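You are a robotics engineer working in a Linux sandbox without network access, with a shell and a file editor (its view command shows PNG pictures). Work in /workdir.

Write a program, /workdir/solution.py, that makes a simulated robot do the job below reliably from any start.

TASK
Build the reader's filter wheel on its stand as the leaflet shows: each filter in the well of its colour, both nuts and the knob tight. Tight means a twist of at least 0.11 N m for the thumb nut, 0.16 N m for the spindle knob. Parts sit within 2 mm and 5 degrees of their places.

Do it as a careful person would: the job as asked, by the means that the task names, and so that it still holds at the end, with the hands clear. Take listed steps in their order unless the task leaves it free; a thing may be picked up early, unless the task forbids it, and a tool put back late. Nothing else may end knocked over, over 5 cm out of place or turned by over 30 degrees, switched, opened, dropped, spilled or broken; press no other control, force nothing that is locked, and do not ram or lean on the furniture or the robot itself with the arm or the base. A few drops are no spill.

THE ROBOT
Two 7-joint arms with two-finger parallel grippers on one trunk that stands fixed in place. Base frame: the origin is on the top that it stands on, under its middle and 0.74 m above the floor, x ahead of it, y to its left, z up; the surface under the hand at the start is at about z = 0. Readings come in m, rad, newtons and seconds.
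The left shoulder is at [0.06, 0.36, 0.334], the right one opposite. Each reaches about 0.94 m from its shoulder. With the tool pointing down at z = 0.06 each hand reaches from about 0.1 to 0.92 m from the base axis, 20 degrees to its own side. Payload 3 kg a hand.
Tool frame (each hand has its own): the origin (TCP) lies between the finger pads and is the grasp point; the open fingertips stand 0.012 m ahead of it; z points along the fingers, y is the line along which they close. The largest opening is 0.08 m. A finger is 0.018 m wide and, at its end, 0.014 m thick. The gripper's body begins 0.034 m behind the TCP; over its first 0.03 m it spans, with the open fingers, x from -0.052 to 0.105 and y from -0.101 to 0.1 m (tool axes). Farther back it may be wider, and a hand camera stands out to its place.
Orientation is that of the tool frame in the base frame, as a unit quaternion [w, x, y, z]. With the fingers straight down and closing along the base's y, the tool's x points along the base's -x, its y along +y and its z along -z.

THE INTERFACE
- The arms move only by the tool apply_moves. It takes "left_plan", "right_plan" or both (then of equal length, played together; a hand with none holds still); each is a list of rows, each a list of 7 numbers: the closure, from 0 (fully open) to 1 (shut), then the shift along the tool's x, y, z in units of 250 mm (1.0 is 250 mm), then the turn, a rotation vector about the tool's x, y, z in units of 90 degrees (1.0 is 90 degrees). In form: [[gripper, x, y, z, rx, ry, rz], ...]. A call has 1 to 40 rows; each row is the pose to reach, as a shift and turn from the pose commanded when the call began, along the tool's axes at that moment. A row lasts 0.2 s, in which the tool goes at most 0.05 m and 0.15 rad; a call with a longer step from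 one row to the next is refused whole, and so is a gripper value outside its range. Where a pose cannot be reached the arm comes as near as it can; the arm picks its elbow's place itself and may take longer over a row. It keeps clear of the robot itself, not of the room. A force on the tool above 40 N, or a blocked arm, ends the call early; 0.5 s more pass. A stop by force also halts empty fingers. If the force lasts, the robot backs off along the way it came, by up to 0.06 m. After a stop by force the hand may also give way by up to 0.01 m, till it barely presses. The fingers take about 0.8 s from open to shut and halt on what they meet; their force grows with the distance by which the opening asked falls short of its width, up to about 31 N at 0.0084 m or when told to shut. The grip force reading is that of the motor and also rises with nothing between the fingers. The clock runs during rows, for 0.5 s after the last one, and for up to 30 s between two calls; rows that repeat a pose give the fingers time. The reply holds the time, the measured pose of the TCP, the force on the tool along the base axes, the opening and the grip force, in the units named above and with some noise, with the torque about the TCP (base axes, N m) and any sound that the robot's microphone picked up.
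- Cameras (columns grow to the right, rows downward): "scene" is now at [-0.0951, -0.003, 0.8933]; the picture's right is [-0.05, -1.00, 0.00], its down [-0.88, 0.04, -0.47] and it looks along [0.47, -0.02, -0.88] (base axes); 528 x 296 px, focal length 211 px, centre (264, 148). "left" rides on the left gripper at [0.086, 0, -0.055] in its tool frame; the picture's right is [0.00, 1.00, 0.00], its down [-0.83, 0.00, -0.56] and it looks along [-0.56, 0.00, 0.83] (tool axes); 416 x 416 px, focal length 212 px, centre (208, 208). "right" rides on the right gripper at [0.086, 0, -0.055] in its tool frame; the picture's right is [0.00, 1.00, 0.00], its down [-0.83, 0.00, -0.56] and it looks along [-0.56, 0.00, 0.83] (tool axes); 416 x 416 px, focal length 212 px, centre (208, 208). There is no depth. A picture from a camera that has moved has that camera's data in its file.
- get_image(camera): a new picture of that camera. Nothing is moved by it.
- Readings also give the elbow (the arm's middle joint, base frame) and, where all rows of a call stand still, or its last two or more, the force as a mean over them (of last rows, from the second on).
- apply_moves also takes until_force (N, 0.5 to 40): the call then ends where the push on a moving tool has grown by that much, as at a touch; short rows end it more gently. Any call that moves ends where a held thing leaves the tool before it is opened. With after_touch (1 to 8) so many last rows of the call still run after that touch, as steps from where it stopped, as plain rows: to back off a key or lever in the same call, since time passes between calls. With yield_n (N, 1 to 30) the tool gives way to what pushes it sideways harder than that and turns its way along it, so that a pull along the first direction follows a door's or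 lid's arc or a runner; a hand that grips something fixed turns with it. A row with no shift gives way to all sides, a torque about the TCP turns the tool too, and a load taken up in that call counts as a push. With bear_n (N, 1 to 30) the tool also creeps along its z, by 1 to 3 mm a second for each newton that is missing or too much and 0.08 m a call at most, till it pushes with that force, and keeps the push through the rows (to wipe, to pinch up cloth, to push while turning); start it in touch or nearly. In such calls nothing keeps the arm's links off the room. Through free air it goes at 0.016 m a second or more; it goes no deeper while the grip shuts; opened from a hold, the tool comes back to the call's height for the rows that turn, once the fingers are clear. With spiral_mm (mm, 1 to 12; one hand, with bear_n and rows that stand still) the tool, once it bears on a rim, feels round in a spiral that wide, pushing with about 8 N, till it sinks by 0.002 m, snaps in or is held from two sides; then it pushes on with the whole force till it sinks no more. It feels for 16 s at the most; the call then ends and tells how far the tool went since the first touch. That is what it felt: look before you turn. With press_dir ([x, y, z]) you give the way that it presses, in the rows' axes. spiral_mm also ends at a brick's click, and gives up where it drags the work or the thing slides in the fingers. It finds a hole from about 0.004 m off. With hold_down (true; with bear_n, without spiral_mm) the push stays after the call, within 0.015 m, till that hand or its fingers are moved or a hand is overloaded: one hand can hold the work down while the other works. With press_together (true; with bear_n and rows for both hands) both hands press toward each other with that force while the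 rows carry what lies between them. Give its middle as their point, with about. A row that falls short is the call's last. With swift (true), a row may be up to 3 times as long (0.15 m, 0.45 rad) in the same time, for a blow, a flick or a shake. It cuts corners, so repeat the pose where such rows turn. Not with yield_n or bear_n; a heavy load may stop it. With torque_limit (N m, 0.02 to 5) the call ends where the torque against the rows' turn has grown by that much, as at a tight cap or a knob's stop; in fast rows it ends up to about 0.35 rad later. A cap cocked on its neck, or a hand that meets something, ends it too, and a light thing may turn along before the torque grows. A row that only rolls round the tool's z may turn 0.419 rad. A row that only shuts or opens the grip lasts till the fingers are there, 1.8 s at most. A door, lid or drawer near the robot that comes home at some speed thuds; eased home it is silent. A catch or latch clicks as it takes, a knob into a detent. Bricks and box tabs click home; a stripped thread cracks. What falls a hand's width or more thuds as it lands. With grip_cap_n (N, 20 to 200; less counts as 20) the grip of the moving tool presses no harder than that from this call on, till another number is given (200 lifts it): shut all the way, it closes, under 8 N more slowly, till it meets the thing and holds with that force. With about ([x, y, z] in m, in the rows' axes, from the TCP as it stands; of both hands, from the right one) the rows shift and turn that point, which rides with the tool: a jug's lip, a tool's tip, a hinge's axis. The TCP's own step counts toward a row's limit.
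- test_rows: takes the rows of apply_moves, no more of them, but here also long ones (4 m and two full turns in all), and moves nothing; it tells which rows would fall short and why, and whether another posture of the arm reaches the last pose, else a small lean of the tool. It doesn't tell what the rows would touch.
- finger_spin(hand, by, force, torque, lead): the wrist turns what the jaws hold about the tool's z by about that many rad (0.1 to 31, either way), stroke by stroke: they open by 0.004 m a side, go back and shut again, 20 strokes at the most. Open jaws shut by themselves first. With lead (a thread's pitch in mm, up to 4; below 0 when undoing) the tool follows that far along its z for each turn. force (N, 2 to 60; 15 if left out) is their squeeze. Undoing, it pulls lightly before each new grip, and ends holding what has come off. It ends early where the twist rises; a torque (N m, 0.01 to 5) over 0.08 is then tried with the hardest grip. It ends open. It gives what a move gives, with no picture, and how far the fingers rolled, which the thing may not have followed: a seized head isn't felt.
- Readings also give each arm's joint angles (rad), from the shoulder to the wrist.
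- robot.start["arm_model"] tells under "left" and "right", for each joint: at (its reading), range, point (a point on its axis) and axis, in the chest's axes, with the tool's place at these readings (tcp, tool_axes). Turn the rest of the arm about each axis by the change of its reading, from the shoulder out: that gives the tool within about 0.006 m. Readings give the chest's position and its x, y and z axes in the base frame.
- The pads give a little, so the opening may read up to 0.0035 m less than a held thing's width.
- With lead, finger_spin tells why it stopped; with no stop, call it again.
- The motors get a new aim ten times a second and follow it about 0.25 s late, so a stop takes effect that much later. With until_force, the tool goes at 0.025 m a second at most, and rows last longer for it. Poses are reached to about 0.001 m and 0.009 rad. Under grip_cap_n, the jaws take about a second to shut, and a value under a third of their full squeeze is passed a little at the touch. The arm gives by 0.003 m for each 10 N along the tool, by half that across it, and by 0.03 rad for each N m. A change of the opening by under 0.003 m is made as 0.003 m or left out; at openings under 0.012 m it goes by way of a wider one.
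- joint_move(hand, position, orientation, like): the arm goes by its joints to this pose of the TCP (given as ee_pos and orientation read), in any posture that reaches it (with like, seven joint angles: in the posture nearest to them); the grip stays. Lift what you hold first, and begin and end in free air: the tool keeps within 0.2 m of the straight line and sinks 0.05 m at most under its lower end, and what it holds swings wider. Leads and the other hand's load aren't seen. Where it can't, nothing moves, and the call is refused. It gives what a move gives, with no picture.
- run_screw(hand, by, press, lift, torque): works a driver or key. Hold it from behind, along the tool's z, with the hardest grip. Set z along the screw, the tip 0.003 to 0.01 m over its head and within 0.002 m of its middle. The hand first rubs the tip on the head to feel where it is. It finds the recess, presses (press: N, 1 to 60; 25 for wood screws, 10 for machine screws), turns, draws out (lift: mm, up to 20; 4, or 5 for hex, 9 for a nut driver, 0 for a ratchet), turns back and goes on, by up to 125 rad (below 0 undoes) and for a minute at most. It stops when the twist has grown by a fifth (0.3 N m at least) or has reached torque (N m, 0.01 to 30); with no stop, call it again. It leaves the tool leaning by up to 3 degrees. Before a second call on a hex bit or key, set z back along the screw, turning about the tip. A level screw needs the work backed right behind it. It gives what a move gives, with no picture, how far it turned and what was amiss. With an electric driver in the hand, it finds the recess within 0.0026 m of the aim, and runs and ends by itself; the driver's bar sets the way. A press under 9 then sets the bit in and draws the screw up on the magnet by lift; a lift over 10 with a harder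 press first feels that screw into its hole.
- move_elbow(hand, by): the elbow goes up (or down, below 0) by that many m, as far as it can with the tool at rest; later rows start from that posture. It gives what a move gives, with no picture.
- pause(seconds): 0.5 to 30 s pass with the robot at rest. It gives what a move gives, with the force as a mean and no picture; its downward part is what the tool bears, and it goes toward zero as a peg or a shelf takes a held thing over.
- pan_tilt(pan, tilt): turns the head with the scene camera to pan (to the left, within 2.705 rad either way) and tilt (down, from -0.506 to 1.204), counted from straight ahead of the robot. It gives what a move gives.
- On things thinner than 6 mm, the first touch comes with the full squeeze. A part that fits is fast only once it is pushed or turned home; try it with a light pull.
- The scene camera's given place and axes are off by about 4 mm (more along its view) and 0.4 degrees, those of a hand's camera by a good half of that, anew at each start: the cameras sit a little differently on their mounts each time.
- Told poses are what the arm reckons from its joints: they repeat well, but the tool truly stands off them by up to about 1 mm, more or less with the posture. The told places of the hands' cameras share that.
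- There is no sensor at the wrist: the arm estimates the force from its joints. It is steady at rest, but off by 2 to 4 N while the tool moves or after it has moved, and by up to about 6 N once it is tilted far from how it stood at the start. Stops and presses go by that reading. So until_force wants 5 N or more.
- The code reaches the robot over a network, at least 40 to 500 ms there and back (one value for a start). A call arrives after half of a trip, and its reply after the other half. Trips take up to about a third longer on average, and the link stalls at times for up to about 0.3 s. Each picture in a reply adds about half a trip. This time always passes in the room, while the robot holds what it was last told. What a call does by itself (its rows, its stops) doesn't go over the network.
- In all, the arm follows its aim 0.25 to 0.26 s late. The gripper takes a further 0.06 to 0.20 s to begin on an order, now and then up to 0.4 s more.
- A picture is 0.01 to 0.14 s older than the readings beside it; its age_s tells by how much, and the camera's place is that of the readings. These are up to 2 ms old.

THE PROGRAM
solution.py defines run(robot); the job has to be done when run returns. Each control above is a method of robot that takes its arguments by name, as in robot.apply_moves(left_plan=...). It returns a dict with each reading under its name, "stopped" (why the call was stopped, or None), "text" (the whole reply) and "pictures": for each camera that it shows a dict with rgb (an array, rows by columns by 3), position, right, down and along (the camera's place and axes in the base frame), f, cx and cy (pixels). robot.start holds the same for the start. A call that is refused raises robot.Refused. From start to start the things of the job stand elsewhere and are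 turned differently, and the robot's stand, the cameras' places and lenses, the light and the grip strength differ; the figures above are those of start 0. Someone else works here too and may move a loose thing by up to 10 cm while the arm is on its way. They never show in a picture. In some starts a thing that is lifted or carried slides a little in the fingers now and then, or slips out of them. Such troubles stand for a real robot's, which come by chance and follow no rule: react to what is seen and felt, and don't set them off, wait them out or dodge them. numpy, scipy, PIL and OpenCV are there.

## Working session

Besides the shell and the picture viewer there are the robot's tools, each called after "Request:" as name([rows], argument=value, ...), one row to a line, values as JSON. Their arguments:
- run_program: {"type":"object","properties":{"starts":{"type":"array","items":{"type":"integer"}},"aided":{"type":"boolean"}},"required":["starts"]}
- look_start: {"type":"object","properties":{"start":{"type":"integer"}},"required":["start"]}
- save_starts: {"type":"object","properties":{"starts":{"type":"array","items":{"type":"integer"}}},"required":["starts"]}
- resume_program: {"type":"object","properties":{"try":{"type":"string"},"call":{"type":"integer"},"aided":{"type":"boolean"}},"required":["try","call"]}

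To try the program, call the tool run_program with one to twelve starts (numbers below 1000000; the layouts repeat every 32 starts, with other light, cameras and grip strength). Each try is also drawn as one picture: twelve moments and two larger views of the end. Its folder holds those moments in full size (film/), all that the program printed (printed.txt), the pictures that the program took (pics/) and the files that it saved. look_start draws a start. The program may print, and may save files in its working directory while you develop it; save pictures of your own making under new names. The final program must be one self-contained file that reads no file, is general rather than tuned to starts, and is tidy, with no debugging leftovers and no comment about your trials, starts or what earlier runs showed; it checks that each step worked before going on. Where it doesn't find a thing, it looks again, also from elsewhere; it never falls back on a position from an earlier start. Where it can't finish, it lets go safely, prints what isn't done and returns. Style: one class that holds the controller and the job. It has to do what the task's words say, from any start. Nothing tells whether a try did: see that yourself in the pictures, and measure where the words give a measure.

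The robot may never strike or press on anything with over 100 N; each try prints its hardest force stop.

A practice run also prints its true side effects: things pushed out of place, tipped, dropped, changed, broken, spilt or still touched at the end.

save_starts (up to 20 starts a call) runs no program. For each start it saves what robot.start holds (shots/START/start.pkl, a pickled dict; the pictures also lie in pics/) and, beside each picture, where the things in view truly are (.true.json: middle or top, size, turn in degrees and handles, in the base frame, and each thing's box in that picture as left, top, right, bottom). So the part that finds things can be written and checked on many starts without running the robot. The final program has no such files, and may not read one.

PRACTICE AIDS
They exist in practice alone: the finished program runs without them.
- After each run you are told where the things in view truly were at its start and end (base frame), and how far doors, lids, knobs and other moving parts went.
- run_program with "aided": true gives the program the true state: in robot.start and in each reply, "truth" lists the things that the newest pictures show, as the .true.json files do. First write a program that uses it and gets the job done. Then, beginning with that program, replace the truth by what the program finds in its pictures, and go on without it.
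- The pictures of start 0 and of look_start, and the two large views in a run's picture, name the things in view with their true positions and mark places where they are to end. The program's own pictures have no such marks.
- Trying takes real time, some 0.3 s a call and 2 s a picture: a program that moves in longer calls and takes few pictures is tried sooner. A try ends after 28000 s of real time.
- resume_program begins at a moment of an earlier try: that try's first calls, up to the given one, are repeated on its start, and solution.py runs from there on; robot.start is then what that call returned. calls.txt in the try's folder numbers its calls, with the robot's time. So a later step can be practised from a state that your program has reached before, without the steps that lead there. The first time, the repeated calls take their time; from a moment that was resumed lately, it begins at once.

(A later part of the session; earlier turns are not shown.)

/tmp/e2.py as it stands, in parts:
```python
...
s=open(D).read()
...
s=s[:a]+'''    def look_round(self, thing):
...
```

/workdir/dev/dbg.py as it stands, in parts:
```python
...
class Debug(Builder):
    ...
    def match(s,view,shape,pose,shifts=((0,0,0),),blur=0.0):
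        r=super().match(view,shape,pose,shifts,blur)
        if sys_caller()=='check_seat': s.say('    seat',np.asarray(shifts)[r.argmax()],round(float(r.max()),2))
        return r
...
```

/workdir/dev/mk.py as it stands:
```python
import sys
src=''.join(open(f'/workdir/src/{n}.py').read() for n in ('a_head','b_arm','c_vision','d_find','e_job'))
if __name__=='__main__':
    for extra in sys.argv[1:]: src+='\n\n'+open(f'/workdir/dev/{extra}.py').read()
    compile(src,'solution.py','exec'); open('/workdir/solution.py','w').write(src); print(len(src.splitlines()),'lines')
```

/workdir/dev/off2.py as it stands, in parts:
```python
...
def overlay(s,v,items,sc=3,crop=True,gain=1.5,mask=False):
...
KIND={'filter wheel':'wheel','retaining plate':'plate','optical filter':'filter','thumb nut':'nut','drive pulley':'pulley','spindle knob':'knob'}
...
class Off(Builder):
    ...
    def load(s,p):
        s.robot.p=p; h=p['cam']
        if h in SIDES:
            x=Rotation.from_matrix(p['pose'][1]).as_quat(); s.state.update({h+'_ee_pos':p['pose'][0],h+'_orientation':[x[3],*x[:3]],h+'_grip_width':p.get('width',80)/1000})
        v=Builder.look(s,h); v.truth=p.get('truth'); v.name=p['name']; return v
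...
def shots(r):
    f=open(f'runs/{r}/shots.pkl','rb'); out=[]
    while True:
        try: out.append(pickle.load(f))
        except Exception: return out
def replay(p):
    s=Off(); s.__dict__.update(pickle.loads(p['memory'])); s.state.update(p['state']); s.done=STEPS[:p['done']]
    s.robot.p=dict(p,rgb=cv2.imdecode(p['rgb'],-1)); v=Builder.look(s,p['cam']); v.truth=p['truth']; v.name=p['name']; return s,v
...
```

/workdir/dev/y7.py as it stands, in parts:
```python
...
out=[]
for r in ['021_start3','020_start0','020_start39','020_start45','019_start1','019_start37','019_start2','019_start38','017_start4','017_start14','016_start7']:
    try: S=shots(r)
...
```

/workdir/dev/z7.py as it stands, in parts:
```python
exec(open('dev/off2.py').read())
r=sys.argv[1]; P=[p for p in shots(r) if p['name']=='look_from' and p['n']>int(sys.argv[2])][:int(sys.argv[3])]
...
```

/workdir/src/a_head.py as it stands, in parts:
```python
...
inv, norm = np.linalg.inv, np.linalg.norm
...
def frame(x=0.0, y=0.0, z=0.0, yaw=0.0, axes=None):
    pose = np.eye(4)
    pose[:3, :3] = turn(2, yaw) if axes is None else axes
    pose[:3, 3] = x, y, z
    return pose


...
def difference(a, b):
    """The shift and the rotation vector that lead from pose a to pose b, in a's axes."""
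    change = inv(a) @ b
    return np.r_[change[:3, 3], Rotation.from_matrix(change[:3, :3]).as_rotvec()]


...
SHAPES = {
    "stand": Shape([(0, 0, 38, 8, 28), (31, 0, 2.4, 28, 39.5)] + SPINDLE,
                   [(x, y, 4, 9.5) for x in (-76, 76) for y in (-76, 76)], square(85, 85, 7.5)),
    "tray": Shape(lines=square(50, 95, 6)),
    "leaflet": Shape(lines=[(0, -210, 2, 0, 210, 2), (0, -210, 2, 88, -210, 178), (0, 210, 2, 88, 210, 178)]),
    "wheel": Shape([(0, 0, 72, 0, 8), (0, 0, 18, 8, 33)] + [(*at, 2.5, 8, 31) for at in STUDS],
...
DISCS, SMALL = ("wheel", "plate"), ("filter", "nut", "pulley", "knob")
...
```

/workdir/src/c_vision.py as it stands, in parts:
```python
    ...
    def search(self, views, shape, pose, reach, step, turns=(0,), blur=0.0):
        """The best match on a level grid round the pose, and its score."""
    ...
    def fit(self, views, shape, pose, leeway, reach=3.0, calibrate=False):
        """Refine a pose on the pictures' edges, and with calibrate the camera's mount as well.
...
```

Request:
run_program(starts=[8,11,2,38], aided=true)

```text
start 8: the program ran to its end; ended at 788 s after 436 calls; force stops 0; side effects: none; picture: runs/023_start8/film.png
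truly, at the start (base frame, m): filter wheel middle [0.227, 0.296, 0.017], turned -136.0 degrees; optical filter middle [0.404, 0.186, 0.007], turned 170.0 degrees; optical filter middle [0.407, -0.109, 0.007], turned 47.0 degrees; optical filter middle [0.587, -0.223, 0.007], turned 118.0 degrees; optical filter middle [0.482, 0.087, 0.007], turned 123.0 degrees; optical filter middle [0.374, -0.058, 0.007], turned -27.0 degrees; retaining plate middle [0.58, 0.398, 0.008], turned 70.0 degrees; drive pulley middle [0.437, -0.185, 0.007], turned -41.0 degrees; thumb nut middle [0.473, -0.028, 0.007], turned -132.0 degrees; spindle knob middle [0.14, 0.009, 0.01], turned -137.0 degrees; leaflet middle [0.634, 0.045, 0.133], turned -90.0 degrees; filter holder middle [0.305, -0.18, 0.004], turned -90.0 degrees
truly, at the end (base frame, m): filter wheel middle [0.33, 0.045, 0.045], turned -90.0 degrees; optical filter middle [0.283, 0.065, 0.038], turned 147.0 degrees; optical filter middle [0.311, 0.093, 0.038], turned 55.0 degrees; optical filter middle [0.35, 0.093, 0.038], turned 80.0 degrees; optical filter middle [0.379, 0.065, 0.038], turned 115.0 degrees; optical filter middle [0.35, -0.003, 0.038], turned 36.0 degrees; optical filter middle [0.311, -0.003, 0.038], turned 11.0 degrees; optical filter middle [0.283, 0.025, 0.038], turned 118.0 degrees; retaining plate middle [0.331, 0.045, 0.053], turned 90.0 degrees; drive pulley middle [0.33, 0.045, 0.069], turned -57.0 degrees; thumb nut middle [0.33, -0.018, 0.055], turned -164.0 degrees; thumb nut middle [0.33, 0.108, 0.055], turned -8.0 degrees; spindle knob middle [0.33, 0.045, 0.086], turned -42.0 degrees; filter holder middle [0.305, -0.18, 0.004], turned -90.0 degrees
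 [140.96   8.22  17.  ] yaw -2.62 lean -0.00 tip 0 True w 32 op 46 [ 1.98 -0.14 -0.69  2.85 -0.23  0.42 -1.11]
[393 670]     sight knob 0 white 0.07/-153 [141.     8.09] yaw -0.0 score 0.59 tcp [140.5   8.7 130.3]
[395 673]     sight knob 0 white 0.06/-153 [140.77   8.32] yaw -0.0 score 0.46 tcp [142.    7.4  40.7]
[396 675]      apply_moves {'until_force': 15} [140.3   8.   16.6] F [1.3, -1.2, 0.7] T -0.18 w 0.0448  |  
[397 675]     sight knob 0 white 0.07/-155 [140.71   8.33] yaw 0.0 score 0.42 tcp [140.3   8.   16.6]
[403 682]     grasp [ 0.51  0.   16.6 ] w 30.4 [-1.68  0.97  0.01] [0. 0. 0.] 0.59 [-1.99  1.07  0.2 ] [-0.15 -0.35 -0.01] 0.59
[403 682]     assembly [-0.41 -0.01 -0.18]
[404 683]     insert [329.98  45.08  99.11] now [-0.79  0.06 -8.29  2.65  0.11 -1.93]
[405 685]      apply_moves {'until_force': 15} [329.8  45.2  99. ] F [-0.6, -3.3, 1.6] T -0.04 w 0.0304  | stopped in row 4 (left hand): the force on the tool changed by as much as was asked; the commanded pose now lies on the row's line, as far along as the tool got 
[406 688]      apply_moves {'torque_limit': 0.4} [329.8  45.   98.5] F [1.2, -6.1, -0.9] T -0.13 w 0.0304  |  
[408 696]      apply_moves {'torque_limit': 0.4} [329.6  45.3  98.5] F [-0.3, -1.0, 1.7] T -0.06 w 0.0312  |  
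[410 704]      apply_moves {'torque_limit': 0.4} [329.9  45.   97.4] F [1.9, -2.0, 0.1] T -0.1 w 0.0308  |  
[412 712]      apply_moves {'torque_limit': 0.4} [329.7  45.1  96.7] F [0.6, -1.7, 1.0] T 0.09 w 0.0304  |  
[414 720]      apply_moves {'torque_limit': 0.4} [329.4  45.5  95.4] F [-4.1, -2.9, -0.1] T 0.08 w 0.031  |  
[416 729]      apply_moves {'torque_limit': 0.4} [329.6  45.4  94.8] F [1.4, -1.2, -1.8] T -0.13 w 0.0312  |  
[418 737]      apply_moves {'torque_limit': 0.4} [329.4  45.4  94. ] F [0.0, -2.9, -0.1] T -0.08 w 0.031  |  
[420 746]      apply_moves {'torque_limit': 0.4} [329.5  45.   93.3] F [-0.7, -4.3, 0.0] T -0.16 w 0.0304  |  
[421 770]      finger_spin {'hand': 'left', 'by': 8, 'force': 30, 'lead': 1.0, 'torque': 0.20800000000000002} [329.5  45.   92.6] F [-0.3, -1.9, -1.0] T -0.02 w 0.0473 1.536 | the twist at the wrist rose to the torque asked for 
[422 782]      finger_spin {'hand': 'left', 'by': 8, 'force': 30, 'lead': 1.0, 'torque': 0.20800000000000002} [329.5  45.   92.5] F [-1.3, -1.9, 0.9] T -0.03 w 0.0473 0.035 | the twist at the wrist rose to the torque asked for 
[425 785]     assembly [-0.42  0.22  0.06]
[425 785]     seat [-0. -0. -1.] 0.62
The filter wheel is built.

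start 11: the program ran to its end; ended at 785 s after 379 calls; force stops 0; side effects: none; picture: runs/023_start11/film.png
truly, at the start (base frame, m): filter wheel middle [0.356, 0.25, 0.017], turned 90.0 degrees; optical filter middle [0.437, -0.02, 0.007], turned -45.0 degrees; retaining plate middle [0.413, 0.439, 0.008], turned 102.0 degrees; drive pulley middle [0.568, -0.198, 0.007], turned -150.0 degrees; spindle knob middle [0.41, -0.356, 0.01], turned -16.0 degrees; leaflet middle [0.595, 0.077, 0.133], turned -84.0 degrees
truly, at the end (base frame, m): filter wheel middle [0.33, 0.045, 0.045], turned -90.0 degrees; optical filter middle [0.283, 0.065, 0.038], turned -93.0 degrees; optical filter middle [0.311, 0.093, 0.038], turned 89.0 degrees; optical filter middle [0.35, 0.093, 0.038], turned -37.0 degrees; optical filter middle [0.378, 0.064, 0.038], turned -172.0 degrees; optical filter middle [0.378, 0.025, 0.038], turned -81.0 degrees; optical filter middle [0.35, -0.003, 0.038], turned -84.0 degrees; optical filter middle [0.282, 0.025, 0.038], turned 175.0 degrees; retaining plate middle [0.33, 0.045, 0.053], turned 89.0 degrees; drive pulley middle [0.33, 0.045, 0.069], turned -121.0 degrees; thumb nut middle [0.331, 0.108, 0.055], turned 36.0 degrees; thumb nut middle [0.33, -0.018, 0.055], turned 177.0 degrees; spindle knob middle [0.33, 0.045, 0.086], turned 19.0 degrees; filter holder middle [0.305, -0.18, 0.004], turned -90.0 degrees; leaflet middle [0.595, 0.077, 0.133], turned -84.0 degrees
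]   reach right [ 411.37 -356.11   17.  ] yaw 0.79 lean -0.00 tip 0 True w 32 op 46 [ 0.02 -0.14 -0.01  2.88  0.    0.4  -0.78]
[344 670]     sight knob 0 white 0.05/-153 [ 410.67 -356.55] yaw -0.0 score 0.78 tcp [ 410.8 -356.   130.2]
[346 673]     sight knob 0 white 0.04/-177 [ 410.52 -356.46] yaw -0.0 score 0.64 tcp [ 411.2 -356.5   41.2]
[347 676]      apply_moves {'until_force': 15} [ 410.7 -356.3   16.3] F [-1.8, -0.1, 1.1] T 0.28 w 0.0448  |  
[348 676]     sight knob 0 white 0.04/-171 [ 410.76 -356.4 ] yaw -0.0 score 0.56 tcp [ 410.7 -356.3   16.3]
[354 684]     grasp [-0.01  0.   16.3 ] w 31.099999999999998 [ 1.2  -0.32  0.  ] [ 0. -0.  0.] 0.6 [ 0.06 -0.21  1.19] [-0.67  0.24 -0.  ] 0.55
[354 684]     assembly [-0.25 -0.11 -0.43]
[355 685]     insert [330.34  45.72  98.8 ] now [ 0.15 -0.72 -8.4  -2.87  2.93  3.04]
[356 687]      apply_moves {'until_force': 15} [330.1  45.2  98.7] F [-1.4, -0.8, 3.3] T 0.23 w 0.0311  |  
[357 689]      apply_moves {'torque_limit': 0.4} [330.3  44.8  98.4] F [-1.3, -3.0, 5.3] T 0.21 w 0.0311  |  
[359 698]      apply_moves {'torque_limit': 0.4} [329.5  45.3  97.2] F [-4.0, 0.6, 0.9] T 0.17 w 0.0307  |  
[361 706]      apply_moves {'torque_limit': 0.4} [329.5  45.4  96.3] F [-4.6, -2.6, 2.8] T 0.12 w 0.0311  |  
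[363 714]      apply_moves {'torque_limit': 0.4} [329.3  45.4  95.5] F [-3.5, -0.2, -0.5] T 0.15 w 0.0311  |  
[365 722]      apply_moves {'torque_limit': 0.4} [329.5  45.2  95.1] F [-2.1, -2.4, 0.8] T 0.07 w 0.0311  |  
[367 730]      apply_moves {'torque_limit': 0.4} [330.   45.   94.2] F [-1.5, -3.0, 1.0] T 0.07 w 0.0311  |  
[369 737]      apply_moves {'torque_limit': 0.4} [329.7  45.2  93.8] F [-0.8, -0.3, 0.2] T 0.21 w 0.0311  |  
[371 746]      apply_moves {'torque_limit': 0.4} [329.4  45.2  93.1] F [-3.8, -0.6, 1.3] T 0.11 w 0.0307  |  
[373 752]      apply_moves {'torque_limit': 0.4} [329.9  44.9  92.7] F [-0.7, -4.2, 2.7] T 0.08 w 0.0311  |  
[374 767]      finger_spin {'hand': 'right', 'by': 8, 'force': 30, 'lead': 1.0, 'torque': 0.20800000000000002} [330.   44.8  92.3] F [-1.6, -0.9, 0.0] T 0.07 w 0.0481 1.501 | the twist at the wrist rose to the torque asked for 
[375 779]      finger_spin {'hand': 'right', 'by': 8, 'force': 30, 'lead': 1.0, 'torque': 0.20800000000000002} [329.9  44.7  92.3] F [-1.2, 0.8, 0.6] T 0.13 w 0.0481 0.017 | the twist at the wrist rose to the torque asked for 
[378 782]     assembly [-0.18 -0.22 -0.54]
[378 782]     seat [-0.  -0.  -0.5] 0.38
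The filter wheel is built.

start 2: the program ran to its end; ended at 768 s after 397 calls; force stops 1, the hardest at 40 N; side effects: none; picture: runs/023_start2/film.png
truly, at the start (base frame, m): filter wheel middle [0.154, 0.204, 0.017], turned -75.0 degrees; optical filter middle [0.471, 0.125, 0.007], turned 163.0 degrees; optical filter middle [0.516, -0.251, 0.007], turned 15.0 degrees; optical filter middle [0.48, -0.007, 0.007], turned 34.0 degrees; optical filter middle [0.468, -0.226, 0.007], turned -72.0 degrees; retaining plate middle [0.475, 0.414, 0.008], turned -30.0 degrees; drive pulley middle [0.162, -0.051, 0.007], turned -17.0 degrees; thumb nut middle [0.484, -0.394, 0.007], turned -128.0 degrees; spindle knob middle [0.43, -0.169, 0.01], turned -149.0 degrees; leaflet middle [0.626, 0.042, 0.133], turned -90.0 degrees; filter holder middle [0.305, -0.18, 0.004], turned -90.0 degrees
truly, at the end (base frame, m): filter wheel middle [0.33, 0.045, 0.045], turned -91.0 degrees; optical filter middle [0.282, 0.065, 0.038], turned 169.0 degrees; optical filter middle [0.311, 0.093, 0.038], turned 80.0 degrees; optical filter middle [0.351, 0.092, 0.038], turned 56.0 degrees; optical filter middle [0.378, 0.063, 0.038], turned -66.0 degrees; optical filter middle [0.377, 0.024, 0.038], turned 170.0 degrees; optical filter middle [0.349, -0.004, 0.038], turned 108.0 degrees; optical filter middle [0.282, 0.026, 0.038], turned -120.0 degrees; retaining plate middle [0.33, 0.045, 0.053], turned -91.0 degrees; drive pulley middle [0.33, 0.045, 0.069], turned 43.0 degrees; thumb nut middle [0.329, -0.018, 0.055], turned -33.0 degrees; thumb nut middle [0.331, 0.108, 0.055], turned -55.0 degrees; spindle knob middle [0.33, 0.045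, 0.086], turned -176.0 degrees; filter holder middle [0.305, -0.18, 0.004], turned -90.0 degrees
ly [-0.15  0.42 -1.07]
[363 641]     seat [-0.  -0.  -0.5] 0.78
[363 641] == spindle knob
[365 644]   reach left [ 428.52 -168.67   17.  ] yaw 0.52 lean -0.00 tip 0 True w 32 op 46 [ 0.96  0.55 -0.    1.85 -0.    0.75  1.49]
[366 644]     sight knob 0 white 0.03/82 [ 428.36 -168.89] yaw -0.0 score 0.70 tcp [ 428.6 -168.1  129.6]
[368 648]     sight knob 0 white 0.06/-160 [ 428.57 -168.41] yaw 0.0 score 0.71 tcp [ 428.1 -169.1   41.5]
[369 650]      apply_moves {'until_force': 15} [ 428.6 -169.2   17.1] F [0.9, -0.5, 0.8] T 0.15 w 0.0449  |  
[370 650]     sight knob 0 white 0.05/-160 [ 429.21 -168.33] yaw 0.0 score 0.62 tcp [ 428.6 -169.2   17.1]
[376 657]     grasp [-0.91  0.   17.1 ] w 31.2 [ 0.17  0.01 -0.  ] [ 0. -0. -0.] 0.65 [ 1.32  0.06 -0.79] [-0.05  0.19  0.  ] 0.69
[376 657]     assembly [ 0.15  0.53 -0.96]
[377 658]     insert [327.51  44.8   99.6 ] now [ 0.29  0.47 -8.71 -4.98  1.37 -0.95]
[378 660]      apply_moves {'until_force': 15} [328.5  45.2  99.4] F [4.5, 2.5, 0.1] T 0.26 w 0.0312  |  
[379 663]      apply_moves {'torque_limit': 0.4} [330.3  44.   98.7] F [9.7, 0.4, -1.2] T 0.06 w 0.0312  |  
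[381 671]      apply_moves {'torque_limit': 0.4} [330.3  44.6  97.5] F [9.4, 0.3, 0.1] T 0.12 w 0.0306  |  
[383 679]      apply_moves {'torque_limit': 0.4} [329.8  45.2  96.9] F [6.7, 3.2, 0.7] T 0.03 w 0.0306  |  
[385 688]      apply_moves {'torque_limit': 0.4} [329.8  45.1  95.9] F [8.4, 2.0, -0.6] T 0.11 w 0.0306  |  
[387 697]      apply_moves {'torque_limit': 0.4} [329.6  45.2  95.2] F [6.7, 3.2, 0.8] T 0.07 w 0.0306  |  
[389 706]      apply_moves {'torque_limit': 0.4} [329.9  44.9  94.3] F [6.5, 2.3, -0.4] T 0.13 w 0.0306  |  
[391 714]      apply_moves {'torque_limit': 0.4} [330.2  45.3  93.8] F [1.2, -0.7, 0.7] T 0.07 w 0.0306  | stopped in row 12 (left hand): the force on the tool passed its limit at 40 N (the readings are from after the stop); the commanded pose is now the measured one 
[392 751]      finger_spin {'hand': 'left', 'by': 8, 'force': 30, 'lead': 1.0, 'torque': 0.20800000000000002} [329.7  44.8  92.3] F [1.2, 0.2, 0.2] T 0.0 w 0.0475 5.899 | the twist at the wrist rose to the torque asked for 
[393 763]      finger_spin {'hand': 'left', 'by': 8, 'force': 30, 'lead': 0.01, 'torque': 0.20800000000000002} [329.8  45.   92.1] F [1.6, 0.1, 0.7] T 0.15 w 0.0475 0.0 | the twist at the wrist rose to the torque asked for 
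[396 765]     assembly [ 0.2   0.37 -0.99]
[396 765]     seat [-0.  -0.  -0.5] 0.51
The filter wheel is built.

start 38: the program ran to its end; ended at 1009 s after 500 calls; force stops 0; side effects: none; picture: runs/023_start38/film.png
truly, at the start (base frame, m): filter wheel middle [0.143, 0.202, 0.017], turned 56.0 degrees; optical filter middle [0.441, -0.173, 0.007], turned 58.0 degrees; retaining plate middle [0.426, 0.383, 0.008], turned -6.0 degrees; drive pulley middle [0.375, -0.244, 0.007], turned -173.0 degrees; spindle knob middle [0.439, -0.289, 0.01], turned -179.0 degrees; leaflet middle [0.584, -0.005, 0.133], turned -90.0 degrees
truly, at the end (base frame, m): filter wheel middle [0.28, -0.005, 0.045], turned -90.0 degrees; optical filter middle [0.232, 0.015, 0.038], turned 67.0 degrees; optical filter middle [0.26, 0.043, 0.038], turned 98.0 degrees; optical filter middle [0.3, 0.043, 0.038], turned 108.0 degrees; optical filter middle [0.328, 0.015, 0.038], turned -136.0 degrees; optical filter middle [0.328, -0.025, 0.038], turned 95.0 degrees; optical filter middle [0.3, -0.053, 0.038], turned 34.0 degrees; optical filter middle [0.26, -0.053, 0.038], turned 10.0 degrees; optical filter middle [0.232, -0.025, 0.038], turned 161.0 degrees; retaining plate middle [0.28, -0.005, 0.053], turned -90.0 degrees; drive pulley middle [0.28, -0.005, 0.069], turned 157.0 degrees; thumb nut middle [0.28, -0.068, 0.055], turned -166.0 degrees; thumb nut middle [0.28, 0.058, 0.055], turned -12.0 degrees; spindle knob middle [0.28, -0.005, 0.086], turned -101.0 degrees; filter holder middle [0.255, -0.23, 0.004], turned -90.0 degrees
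6 lean 0.00 tip 0 True w 32 op 46 [ 0.37 -0.05 -0.19  2.77 -0.01  0.42 -0.07]
[467 891]     sight knob 0 white 0.05/-161 [ 438.82 -289.37] yaw 0.0 score 0.71 tcp [ 439.  -289.1  129.8]
[469 894]     sight knob 0 white 0.04/-160 [ 438.89 -289.26] yaw -0.0 score 0.69 tcp [ 438.9 -289.6   41.5]
[470 896]      apply_moves {'until_force': 15} [ 439.2 -289.5   16.2] F [-1.6, -1.4, 0.8] T -0.08 w 0.0477  |  
[471 896]     sight knob 0 white 0.02/108 [ 439.11 -289.19] yaw -0.0 score 0.64 tcp [ 439.2 -289.5   16.2]
[477 904]     grasp [ 0.02  0.   16.2 ] w 30.599999999999998 [-0.28  0.19  0.  ] [ 0. -0. -0.] 0.7 [ 0.06  0.11 -0.23] [ 0.63 -0.05 -0.01] 0.71
[477 904]     assembly [-0.25 -0.07  0.06]
[478 906]     insert [280.91  -5.08  98.7 ] now [ 0.42 -0.26 -8.6  -1.69  0.54 -5.58]
[479 908]      apply_moves {'until_force': 15} [280.5  -5.2  98.7] F [-0.7, -1.6, 2.0] T 0.11 w 0.0306  | stopped in row 4 (right hand): the force on the tool changed by as much as was asked; the commanded pose now lies on the row's line, as far along as the tool got 
[480 910]      apply_moves {'torque_limit': 0.4} [280.4  -5.1  98.4] F [-0.8, -0.8, 2.0] T 0.0 w 0.0306  |  
[482 918]      apply_moves {'torque_limit': 0.4} [280.3  -4.6  97.7] F [-2.8, -1.1, 2.5] T -0.12 w 0.0312  |  
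[484 926]      apply_moves {'torque_limit': 0.4} [279.8  -4.6  97. ] F [-3.0, -1.2, 2.0] T -0.01 w 0.0309  |  
[486 934]      apply_moves {'torque_limit': 0.4} [280.2  -5.   96.2] F [-0.4, -2.2, 0.7] T -0.02 w 0.0306  |  
[488 943]      apply_moves {'torque_limit': 0.4} [280.   -4.7  95.3] F [-2.9, -2.6, 1.0] T -0.1 w 0.031  |  
[490 951]      apply_moves {'torque_limit': 0.4} [280.4  -5.   94.2] F [-1.6, -0.2, 2.1] T 0.06 w 0.0314  |  
[492 960]      apply_moves {'torque_limit': 0.4} [280.4  -5.   93.7] F [0.1, 1.3, 1.2] T -0.05 w 0.0306  |  
[494 968]      apply_moves {'torque_limit': 0.4} [279.9  -4.9  93.2] F [-3.1, -0.1, 1.4] T -0.1 w 0.0306  |  
[495 991]      finger_spin {'hand': 'right', 'by': 8, 'force': 30, 'lead': 1.0, 'torque': 0.20800000000000002} [280.6  -5.2  92.7] F [-2.0, -1.4, 1.0] T -0.08 w 0.0475 1.484 | the twist at the wrist rose to the torque asked for 
[496 1003]      finger_spin {'hand': 'right', 'by': 8, 'force': 30, 'lead': 1.0, 'torque': 0.20800000000000002} [280.4  -4.9  92.7] F [-1.7, -1.3, 0.8] T -0.06 w 0.0475 0.035 | the twist at the wrist rose to the torque asked for 
[499 1006]     assembly [-0.19 -0.09 -0.  ]
[499 1006]     seat [0. 0. 0.] 0.66
The filter wheel is built.
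```

```bash
cd /workdir; cat dev/lg.sh; for s in 8 11 2 38; do echo "--- $s"; grep -E "trying again|Making|spiral|force on the tool passed|blocked|sound|Warning" runs/023_start$s/printed.txt | cut -c1-150 | grep -v "taken again"; grep -c "taken again\|get it to its seat" runs/023_start$s/printed.txt; done; grep -E "assembly|grasp|insert|seat|==" runs/023_start2/printed.txt | tail -26 | cut -c1-150
```

```text
#!/bin/bash
sed -e 's/stopped in row \([0-9]*\) ([a-z]* hand): the force on the tool changed.*/TOUCH\1/' -e 's/stopped in row \([0-9]*\) ([a-z]* hand): the torque grew.*/TORQUE\1/' -e 's/; the commanded pose.*//' -e 's/apply_moves //' -e 's/  */ /g' -e "s/'until_force': 15/uf/" -e 's/00000000000[0-9]*//' -e 's/99999999999[0-9]*//' runs/$1/printed.txt | cut -c1-${2:-200}
--- 8
[372 651]      apply_moves {'until_force': 15} [140.7   8.5  35.7] F [0.2, -1.8, 0.8] T -0.05 w 0.0448  | stopped in row 3 (left hand): the arm was bl
spindle knob: the fingers met something; trying again.
[380 659]      apply_moves {'until_force': 15} [141.1   8.7  37.7] F [-0.4, -1.7, -0.2] T 0.06 w 0.0448  | stopped in row 2 (left hand): the arm was b
spindle knob: the fingers met something; trying again.
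[388 667]      apply_moves {'until_force': 15} [141.    8.6  36.6] F [-1.3, -1.4, -0.8] T -0.04 w 0.0448  | stopped in row 3 (left hand): the arm was 
spindle knob: the fingers met something; trying again.
3
--- 11
drive pulley: it is not where it was; trying again.
1
--- 2
[391 714]      apply_moves {'torque_limit': 0.4} [330.2  45.3  93.8] F [1.2, -0.7, 0.7] T 0.07 w 0.0306  | stopped in row 12 (left hand): the force on
3
--- 38
[56 133]      apply_moves {'bear_n': 8, 'spiral_mm': 3} [280.6  -5.4  60.5] F [0.3, 0.2, -1.2] T 0.06 w 0.0354  | stopped in row 3 (right hand): it sa
[60 147]      apply_moves {'bear_n': 8, 'spiral_mm': 3} [280.8  -5.1  60.5] F [-0.1, 0.4, -3.7] T -0.11 w 0.0352  | stopped in row 3 (right hand): it 
wheel: it does not go in; trying again.
blue filter: it is not where it was; trying again.
orange filter: it slipped out of the fingers; trying again.
5
[254 367]     seat [0.  0.  0.5] 0.71
[254 367] == thumb nut 1
[269 389] == thumb nut 1
[282 403]     grasp [ 0.08  0.   16.4 ] w 18.9 [ 0.69 -1.44 -0.  ] [-0.  0.  0.] 0.61 [-0.01 -1.62  0.54] [0.62 0.92 0.01] 0.67
[282 403]     assembly [ 0.04 -0.15  1.3 ]
[283 404]     insert [331.13 -18.53  69.2 ] now [  0.59  -0.35 -11.4   -1.84  -0.07   3.97]
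[306 502]     assembly [-0.02  0.3  -0.59]
[306 502]     seat [0. 0. 1.] 0.72
[306 502] == thumb nut 2
[320 520]     grasp [-0.15  0.   16.8 ] w 19.099999999999998 [0.22 0.31 0.  ] [0. 0. 0.] 0.71 [ 0.34  0.12 -0.01] [0.73 0.63 0.01] 0.7
[320 520]     assembly [ 0.2   0.08 -0.83]
[321 521]     insert [331.2  108.04  69.6 ] now [ -0.5   -0.17 -12.2    3.76   0.24   8.09]
[344 614]     assembly [ 0.    0.53 -0.89]
[344 614]     seat [0.  0.  0.5] 0.74
[344 614] == drive pulley
[358 633]     grasp [-0.86  0.   14.09] w 40.9 [-0.14  0.46  0.  ] [-0. -0. -0.] 0.81 [ 0.84  0.44 -0.62] [0.35 0.36 0.  ] 0.82
[358 633]     assembly [-0.15  0.29 -1.01]
[359 635]     insert [327.7   44.53  76.1 ] now [ -0.59  -0.2  -29.01   4.53  -1.23  -4.52]
[363 641]     assembly [-0.15  0.42 -1.07]
[363 641]     seat [-0.  -0.  -0.5] 0.78
[363 641] == spindle knob
[376 657]     grasp [-0.91  0.   17.1 ] w 31.2 [ 0.17  0.01 -0.  ] [ 0. -0. -0.] 0.65 [ 1.32  0.06 -0.79] [-0.05  0.19  0.  ] 0.69
[376 657]     assembly [ 0.15  0.53 -0.96]
[377 658]     insert [327.51  44.8   99.6 ] now [ 0.29  0.47 -8.71 -4.98  1.37 -0.95]
[396 765]     assembly [ 0.2   0.37 -0.99]
[396 765]     seat [-0.  -0.  -0.5] 0.51
```

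View /workdir/runs/023_start2/film.png

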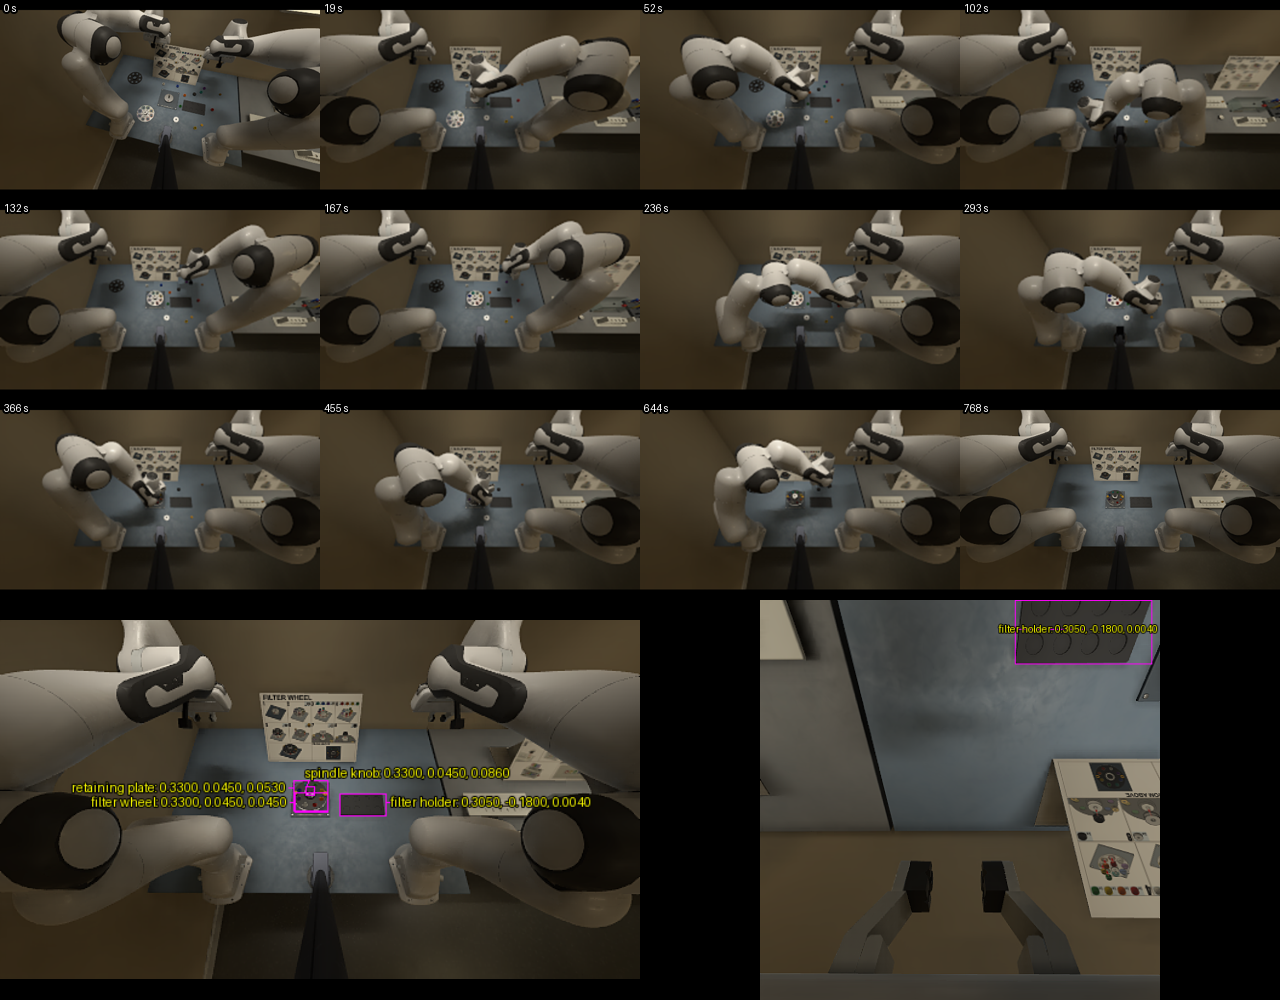

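```bash
cd /workdir && grep -E "^\[(36[5-9]|37[0-9]|38[0-9]|39[0-3]) " runs/023_start8/printed.txt | grep -E "reach|blocked" | cut -c1-260; echo; sed -n '1,40p' runs/023_start38/printed.txt | cut -c1-330 | grep -v sight
```

```text
[368 647]   reach left [139.34   8.77  17.  ] yaw -2.62 lean 0.00 tip 0 True w 32 op 46 [ 2.02 -0.15 -0.74  2.85 -0.26  0.42 -1.09]
[372 651]      apply_moves {'until_force': 15} [140.7   8.5  35.7] F [0.2, -1.8, 0.8] T -0.05 w 0.0448  | stopped in row 3 (left hand): the arm was blocked (arm near the robot's body); the commanded pose is now the measured one 
[376 655]   reach left [140.84   8.14  17.  ] yaw -2.62 lean -0.00 tip 0 True w 32 op 46 [ 2.04 -0.15 -0.75  2.84 -0.25  0.43 -1.09]
[380 659]      apply_moves {'until_force': 15} [141.1   8.7  37.7] F [-0.4, -1.7, -0.2] T 0.06 w 0.0448  | stopped in row 2 (left hand): the arm was blocked (arm near the robot's body); the commanded pose is now the measured one 
[384 662]   reach left [140.36   8.34  17.  ] yaw -2.62 lean -0.00 tip 0 True w 32 op 46 [ 2.01 -0.15 -0.72  2.85 -0.25  0.41 -1.1 ]
[388 667]      apply_moves {'until_force': 15} [141.    8.6  36.6] F [-1.3, -1.4, -0.8] T -0.04 w 0.0448  | stopped in row 3 (left hand): the arm was blocked (arm near the robot's body); the commanded pose is now the measured one 
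[392 670]   reach left [140.96   8.22  17.  ] yaw -2.62 lean -0.00 tip 0 True w 32 op 46 [ 1.98 -0.14 -0.69  2.85 -0.23  0.42 -1.11]

[39 69] stands [(array([280.4 ,  -4.87]), np.float64(3.1396)), (array([280.1 ,  -5.55]), np.float64(3.1405))] [array([ 1.16,  3.32,  0.2 , -3.8 , -5.26,  1.61]), array([ 0.67,  1.2 ,  4.86,  1.2 , -1.65,  3.64])]
[39 69] map violet(219,-358):0.83 green(309,-429):0.88 white(358,-344):0.95 knob(440,-289):0.89 yellow(442,-173):0.95 nut(74,-238):0.79 blue(353,-181):0.95 pulley(376,-244):0.95 nut(401,-114):0.92 wheel(144,203):0.79 orange(94,-60):0.94 red(136,16):0.97 teal(380,113):0.94 plate(426,381):0.80
[39 69] == wheel
[42 104]   reach right [143.79 202.69  30.  ] yaw 1.50 lean -0.00 tip 0 True w 36 op 50 [ 1.39  0.36  0.04  2.15 -0.03  0.62 -0.06]
[46 110]      apply_moves {'until_force': 15} [143.5 202.2  29.3] F [0.8, -0.9, 0.5] T -0.05 w 0.0499  |  
[53 119]     grasp [ 0.07  0.   29.3 ] w 35.2 [ 0.21  0.32 -0.  ] [0.   0.   0.26] 0.33 [0.13 0.23 0.04] [ 0.25 -0.05  0.33] 0.34
[53 119]     assembly [-0.33  0.11 -0.01]
[54 120]     insert [280.62  -5.34  57.27] now [ -0.07  -0.17 -62.93  -2.07  -0.36   1.95]
[55 126]      apply_moves {'until_force': 15} [280.7  -5.3  70.5] F [2.0, -0.7, -1.7] T 0.14 w 0.0352  | stopped in row 24 (right hand): the force on the tool changed by as much as was asked; the commanded pose now lies on the row's line, as far along as the tool got 
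[56 133]      apply_moves {'bear_n': 8, 'spiral_mm': 3} [280.6  -5.4  60.5] F [0.3, 0.2, -1.2] T 0.06 w 0.0354  | stopped in row 3 (right hand): it sank and bears again, or is held from two sides; the commanded pose is now the measured one t: 132.9
[57 134]      apply_moves {'until_force': 15} [280.5  -5.4  60.6] F [0.5, -0.9, -1.0] T 0.06 w 0.0354  | stopped in row 2 (right hand): the force on the tool changed by as much as was asked; the commanded pose now lies on the row's line, as far along as the tool got 
[58 140]      apply_moves {'bear_n': 8} [280.5  -5.3  60.5] F [-1.3, -0.7, 6.6] T 0.04 w 0.0354  |  
[59 142]      apply_moves {'until_force': 15} [280.3  -5.3  60.5] F [0.5, 1.1, -2.8] T 0.02 w 0.0352  | stopped in row 2 (right hand): the force on the tool changed by as much as was asked; the commanded pose now lies on the row's line, as far along as the tool got 
[60 147]      apply_moves {'bear_n': 8, 'spiral_mm': 3} [280.8  -5.1  60.5] F [-0.1, 0.4, -3.7] T -0.11 w 0.0352  | stopped in row 3 (right hand): it sank and bears again, or is held from two sides; the commanded pose is now the measured one t: 146.8
[61 148]      apply_moves {'until_force': 15} [280.8  -4.9  60.5] F [0.3, 0.1, -3.7] T -0.06 w 0.0352  | stopped in row 2 (right hand): the force on the tool changed by as much as was asked; the commanded pose now lies on the row's line, as far along as the tool got 
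[62 154]      apply_moves {'bear_n': 8} [280.7  -5.1  60.5] F [-0.3, -2.1, 4.8] T 0.19 w 0.0352  |  
[63 155]      apply_moves {'until_force': 15} [280.7  -5.1  60.5] F [-2.1, -3.9, 13.8] T 0.15 w 0.0352  |  
wheel: it does not go in; trying again.
[69 165]      apply_moves {'until_force': 15} [269.9 210.4  32.8] F [-0.8, -3.1, 4.1] T 0.0 w 0.0352  |  
[71 169] == wheel
[73 172]   reach right [269.88 210.79  30.  ] yaw 0.79 lean -0.00 tip 0 True w 36 op 50 [ 1.19  0.45  0.04  2.   -0.02  0.68  0.44]
[77 179]      apply_moves {'until_force': 15} [270.4 211.3  29.9] F [0.6, -0.4, -0.7] T 0.06 w 0.0502  |  
[85 187]     grasp [ 0.82  0.   29.9 ] w 35.7 [ 0.04  0.07 -0.  ] [0.   0.   0.07] 0.77 [ 0.15  0.11 -0.67] [ 0.12 -0.14  0.07] 0.83
[85 187]     assembly [-0.14  0.02  0.  ]
[86 188]     insert [281.53  -4.66  57.23] now [  0.05  -0.82 -62.17  -5.43   4.01   5.84]
[87 194]      apply_moves {'until_force': 15} [281.2  -4.4  57.6] F [-0.3, 0.0, 0.2] T 0.05 w 0.0357  |  
[90 197]     seat [0.  0.  0.5] 0.79
[90 197] == teal filter
[92 200]   reach right [380.19 113.2   19.5 ] yaw 0.79 lean -0.00 tip 0 True w 25 op 39 [ 0.96  0.37  0.02  2.14 -0.01  0.64  0.2 ]
[96 206]      apply_moves {'until_force': 15} [380.1 113.   19.5] F [1.2, 0.3, 0.0] T 0.14 w 0.0406  |  
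[103 213]     grasp [ 0.09  0.   19.5 ] w 23.8 [ 0.1   0.35 -0.  ] [ 0. -0. -0.] 0.73 [ 0.38  0.32 -0.2 ] [ 0.13  1.03 -0.01] 0.74
```

```bash
cd /workdir && cat > dev/z8.py <<'E'
exec(open('dev/off2.py').read())
ims=[]
for r,n in [('023_start38',53),('017_start4',None),('019_start1',None),('023_start38',85)]:
    P=[p for p in shots(r) if p['name']=='mount' and (n is None or p['n']==n)]
    if r=='019_start1': P=[p for p in P if 'plate' in p['tag']]
    p=P[0]; s,v=replay(p); k=s.held.kind; e=v.tool@s.held.grasp
    hs=np.arange(-8,4,.5); sc=s.match(v,SHAPES[k],e,np.outer(hs,(0,0,1)))
    print(r,p['n'],k,e[:3,3],[(t['centre'],t['tilt']) for t in p['truth'] if KIND.get(t['name'])==k],hs[sc.argmax()],sc.round(2))
    ims.append(cv2.resize(overlay(s,v,[(SHAPES[k],e)],sc=3,crop=False),(700,700)))
cv2.imwrite('v/z8.png',np.vstack([np.hstack(ims[:2]),np.hstack(ims[2:])])[...,::-1])
E
python3 dev/z8.py
```

```text
023_start38 53 wheel [280.16  -4.11  94.6 ] [([0.279, -0.004, 0.108], 0)] -3.5 [0.24 0.26 0.32 0.37 0.39 0.4  0.4  0.43 0.48 0.53 0.52 0.47 0.41 0.37 0.35 0.34 0.31 0.28 0.27 0.26 0.25 0.23 0.2  0.17]
017_start4 54 wheel [329.92 -54.69  94.3 ] [([0.328, -0.055, 0.108], 1)] -4.0 [0.2  0.23 0.25 0.26 0.28 0.3  0.33 0.36 0.37 0.36 0.35 0.31 0.28 0.28 0.27 0.25 0.23 0.21 0.19 0.17 0.14 0.14 0.13 0.11]
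019_start1 268 plate [330.95 -54.44  69.  ] [([0.33, -0.055, 0.073], 1)] -2.5 [0.09 0.1  0.1  0.12 0.14 0.16 0.19 0.25 0.32 0.39 0.47 0.48 0.42 0.37 0.33 0.3  0.25 0.2  0.17 0.13 0.11 0.09 0.08 0.07]
023_start38 85 wheel [279.69  -3.86  95.1 ] [([0.279, -0.004, 0.112], 0)] 0.5 [0.22 0.23 0.24 0.25 0.28 0.3  0.3  0.3  0.31 0.33 0.35 0.36 0.38 0.43 0.49 0.62 0.77 0.82 0.8  0.66 0.5  0.39 0.34 0.31]
```

```bash
cd /workdir && cat > dev/z9.py <<'E'
exec(open('dev/off2.py').read())
import os
MID={'wheel':17,'plate':7.6,'filter':7,'nut':7,'pulley':7,'knob':9.5}
out=[]
for r in sorted(d for d in os.listdir('runs') if d[:3] in ('016','017','019','023')):
    if not os.path.exists(f'runs/{r}/shots.pkl'): continue
    for p in shots(r):
        if p['name']!='mount': continue
        try: s,v=replay(p)
        except Exception as e: print(r,e); break
        k=s.held.kind; e=v.tool@s.held.grasp
        T=[t for t in p['truth'] if KIND.get(t['name'])==k and norm(np.array(t['centre'])*1000-e[:3,3]-(0,0,MID[k]))<9]
        if not T: continue
        d=np.array(T[0]['centre'])*1000-e[:3,3]-(0,0,MID[k])
        out.append((r,p,d,T[0]['tilt']))
        if d[2]<-1.6 or T[0]['tilt']>2: print(r,p['n'],k,d.round(1),T[0]['tilt'],round(float(s.match(v,SHAPES[k],e)[0]),2))
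print(len(out)); pickle.dump(out,open('/tmp/mounts.pkl','wb'))
E
python3 dev/z9.py
```

```text
017_start4 54 wheel [-1.9 -0.3 -3.3] 1 0.23
017_start4 206 filter [ 0.4  1.2 -2.6] 0 0.45
019_start1 268 plate [-1.  -0.6 -3.6] 1 0.25
019_start2 338 nut [ 1.1 -1.8 -0.6] 180 0.35
023_start38 53 wheel [-1.2  0.1 -3.6] 0 0.31
238
```

```bash
cd /workdir && cat > dev/z10.py <<'E'
exec(open('dev/off2.py').read())
O=pickle.load(open('/tmp/mounts.pkl','rb')); R=[]
for r,p,d,tilt in O:
    s,v=replay(p); k=s.held.kind; e=v.tool@s.held.grasp; S=SHAPES[k]
    lee=(2, 2, 1, 0.02, 0.02, 0.03) if k in DISCS else (2, 2, 0, 0, 0, 0)
    F=[s.fit([v],S,frame(z=z)@e,lee,reach=4) for z in (0,-3.5)]
    sc=[s.match(v,S,f)[0] for f in F]; D=[f[:3,3]-e[:3,3] for f in F]
    if sc[1]>sc[0]-0.03 or d[2]<-1.6: print(r,p['n'],k,d.round(1),np.round(sc,2),D[0].round(1),D[1].round(1))
    R.append((sc[0],sc[1],norm(D[0][:2]),norm(D[1][:2])))
print(np.percentile(R,[1,5,50,95,99],axis=0))
E
python3 dev/z10.py | tail -50; grep -E "^\[(19[0-9]|20[0-9]|21[0-9]) " runs/017_start4/printed.txt | cut -c1-150 | grep -v sight
```

```text
016_start0 147 filter [-0.6  1.3 -0.3] [0.37 0.44] [-0.4  1.  -0. ] [ 0.4 -1.4 -3.5]
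016_start13 144 filter [ 1.5  2.3 -0.7] [0.4  0.65] [ 0.2  0.2 -0. ] [-1.2 -0.8 -3.5]
016_start3 130 filter [-1.3  0.7 -0.1] [0.61 0.58] [-0.7 -0.2  0. ] [ 2.3  0.3 -3.5]
017_start4 54 wheel [-1.9 -0.3 -3.3] [0.24 0.39] [-0.1 -0.  -0.2] [-0.3  0.  -3.8]
017_start4 206 filter [ 0.4  1.2 -2.6] [0.55 0.58] [-0.9 -0.7  0. ] [ 0.9  2.2 -3.5]
019_start1 268 plate [-1.  -0.6 -3.6] [0.44 0.71] [-0.6 -0.3 -1.1] [-0.8  0.4 -2.6]
019_start2 338 nut [ 1.1 -1.8 -0.6] [0.36 0.52] [-0.4 -1.1 -0. ] [-0.1 -1.6 -3.5]
019_start37 187 filter [-0.4 -0.8  0.2] [0.62 0.6 ] [-0.5 -0.5  0. ] [ 0.2  2.6 -3.5]
019_start37 243 filter [ 0.7 -0.4 -1.3] [0.36 0.53] [ 0.7 -1.5 -0. ] [-0.2  0.4 -3.5]
023_start38 53 wheel [-1.2  0.1 -3.6] [0.34 0.55] [0.1 0.2 0. ] [-0.4  0.4 -3.1]
[[ 0.27 -0.13  0.11  0.06]
 [ 0.31 -0.04  0.19  0.15]
 [ 0.63  0.21  0.73  0.9 ]
 [ 0.8   0.55  1.73  2.6 ]
 [ 0.85  0.64  2.11  3.07]]
[192 285]     assembly [ 0.21  0.32 -0.33]
[192 285]     seat [-0.  -0.  -0.5] 0.7
[192 285] == yellow filter
[195 290]   reach right [ 579.4  -406.88   19.5 ] yaw 0.52 lean 0.00 [-0.07  0.26 -0.02  2.33  0.01  0.56 -0.62]
[199 295]      apply_moves {'until_force': 15} [ 578.6 -406.1   19.5] F [-0.7, 0.3, 1.0] T 0.1 w 0.0386  |  
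[206 302]     grasp [ 0.09  0.   19.5 ] w 23.2 [ 1.12  0.33 -0.01] [ 0.  0. -0.] 0.55 [ 1.6   0.13 -1.09] [ 0.83 -1.88  0.02] 0.55
[206 302]     assembly [-0.09  0.14 -0.37]
[207 304]     insert [ 350.51 -102.55   50.5 ] now [ -0.51   0.14 -12.69   2.25  -3.82   1.13]
[208 306]      apply_moves {'until_force': 15} [ 351.1 -102.3   57.5] F [0.1, -0.4, 0.2] T -0.03 w 0.0232  | stopped in row 6 (right hand): the force 
[209 316]      apply_moves {'bear_n': 8, 'spiral_mm': 3} [ 348.6 -103.7   52.6] F [1.3, 0.3, 1.0] T 0.01 w 0.0232  | stopped in row 3 (right hand): it
[210 317]      apply_moves {'until_force': 15} [ 348.6 -103.6   52.6] F [-0.2, -0.8, 6.1] T 0.04 w 0.0232  |  
[211 322]      apply_moves {'bear_n': 8} [ 349.  -103.4   52.6] F [-2.5, -2.2, 9.3] T 0.0 w 0.0232  |  
[212 323]      apply_moves {'until_force': 15} [ 349.  -103.4   52.5] F [-1.4, -3.6, 14.4] T -0.01 w 0.0232  |  
[213 329]      apply_moves {'bear_n': 8, 'spiral_mm': 3} [ 350.6 -104.    52.7] F [-1.2, 1.2, 1.2] T 0.03 w 0.0232  | stopped in row 3 (right hand): i
[214 330]      apply_moves {'until_force': 15} [ 350.6 -103.9   52.5] F [-3.2, -1.3, 9.9] T 0.02 w 0.0232  |  
[215 336]      apply_moves {'bear_n': 8} [ 350.9 -103.6   52.5] F [-1.1, -1.1, 7.5] T 0.0 w 0.0232  |  
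[216 337]      apply_moves {'until_force': 15} [ 350.9 -103.6   52.5] F [-3.0, -0.2, 12.9] T -0.02 w 0.0232  |  
```

```bash
cd /workdir && cat > dev/z10.py <<'E'
exec(open('dev/off2.py').read())
O=pickle.load(open('/tmp/mounts.pkl','rb')); R=[]
for r,p,d,tilt in O:
    s,v=replay(p); k=s.held.kind; e=v.tool@s.held.grasp; S=SHAPES[k]
    lee=(2, 2, 1, 0.02, 0.02, 0.03) if k in DISCS else (2, 2, 0, 0, 0, 0)
    g=max((s.search([v],S,frame(z=-z)@e,2,0.5,blur=0.7) for z in range(6 if k in DISCS else 1)),key=lambda x:x[1])[0]
    F=[s.fit([v],S,e,lee,reach=4),s.fit([v],S,g,lee,reach=2.5)]
    sc=[s.match(v,S,f)[0] for f in F]; D=[f[:3,3]-e[:3,3] for f in F]
    if norm(D[0]-D[1])>.4: print(r,p['n'],k,d.round(1),np.round(sc,2),D[0].round(1),D[1].round(1),np.degrees(difference(e,F[1])[3:]).round(1))
    R.append((sc[0],sc[1],norm(D[0][:2]),norm(D[1][:2])))
print(np.percentile(R,[1,5,50,95,99],axis=0))
E
python3 dev/z10.py | tail -50
```

```text
016_start0 91 filter [-1.  -0.5 -0.1] [0.54 0.59] [ 1.1  0.2 -0. ] [ 1.4 -0.3  0. ] [ 0. -0.  0.]
016_start0 147 filter [-0.6  1.3 -0.3] [0.37 0.56] [-0.4  1.  -0. ] [ 1.4  1.7 -0. ] [ 0.  0. -0.]
016_start13 144 filter [ 1.5  2.3 -0.7] [0.4  0.63] [ 0.2  0.2 -0. ] [-1.1  2.8 -0. ] [ 0. -0.  0.]
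016_start3 521 pulley [-0.7  0.7 -1. ] [0.79 0.79] [-0.4  0.4 -0. ] [-0.6 -0.1 -0. ] [ 0. -0.  0.]
017_start4 54 wheel [-1.9 -0.3 -3.3] [0.24 0.45] [-0.1 -0.  -0.2] [-1.8 -0.4 -3. ] [ 0.  -1.1  0.1]
017_start4 206 filter [ 0.4  1.2 -2.6] [0.55 0.54] [-0.9 -0.7  0. ] [-2. -1. -0.] [-0.  0.  0.]
017_start6 234 filter [ 0.4 -0.7  0.9] [0.42 0.47] [ 1.  -0.4  0. ] [ 1.7  0.2 -0. ] [ 0.  0. -0.]
019_start1 123 filter [0.2 0.6 0.2] [0.53 0.68] [-0.3 -0.4  0. ] [1.5 1.3 0. ] [0. 0. 0.]
019_start1 249 filter [ 1.1 -0.   1.1] [0.58 0.63] [-0.2  1.   0. ] [-0.2  1.7  0. ] [ 0.  0. -0.]
019_start1 268 plate [-1.  -0.6 -3.6] [0.44 0.69] [-0.6 -0.3 -1.1] [-0.8  0.5 -2.6] [0.  0.3 1.8]
019_start37 243 filter [ 0.7 -0.4 -1.3] [0.36 0.68] [ 0.7 -1.5 -0. ] [ 3.1 -0.6 -0. ] [-0. -0.  0.]
023_start11 179 filter [-0.3 -0.1 -0.3] [0.4  0.46] [ 0.2 -1.   0. ] [-0.8 -1.2 -0. ] [-0. -0.  0.]
023_start11 217 filter [-0.7 -0.5  0.3] [0.42 0.41] [-0.4 -1.2 -0. ] [0.8 0.  0. ] [ 0. -0.  0.]
023_start2 249 plate [-1.3  0.2 -0.5] [0.54 0.73] [-1.4  0.1  0.1] [-2.5  0.4 -0.1] [ 0.2  0.1 -0.1]
023_start2 358 pulley [ 0.1 -0.6  0. ] [0.81 0.77] [0.1 0.5 0. ] [ 0.2 -0.3  0. ] [ 0.  0. -0.]
023_start38 53 wheel [-1.2  0.1 -3.6] [0.34 0.54] [0.1 0.2 0. ] [-0.4  0.3 -3. ] [ 0.1 -0.3  0.2]
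023_start38 128 filter [-0.4  0.1 -0.2] [0.53 0.56] [-0.2 -0.4 -0. ] [-0.4 -0.8 -0. ] [-0.  0. -0.]
023_start38 459 pulley [-1.7 -0.3  1.2] [0.72 0.71] [0.9 0.  0. ] [1.9 0.4 0. ] [-0. -0.  0.]
[[0.27 0.28 0.11 0.11]
 [0.31 0.31 0.19 0.2 ]
 [0.63 0.64 0.73 0.79]
 [0.8  0.8  1.73 1.99]
 [0.85 0.85 2.11 2.46]]
```

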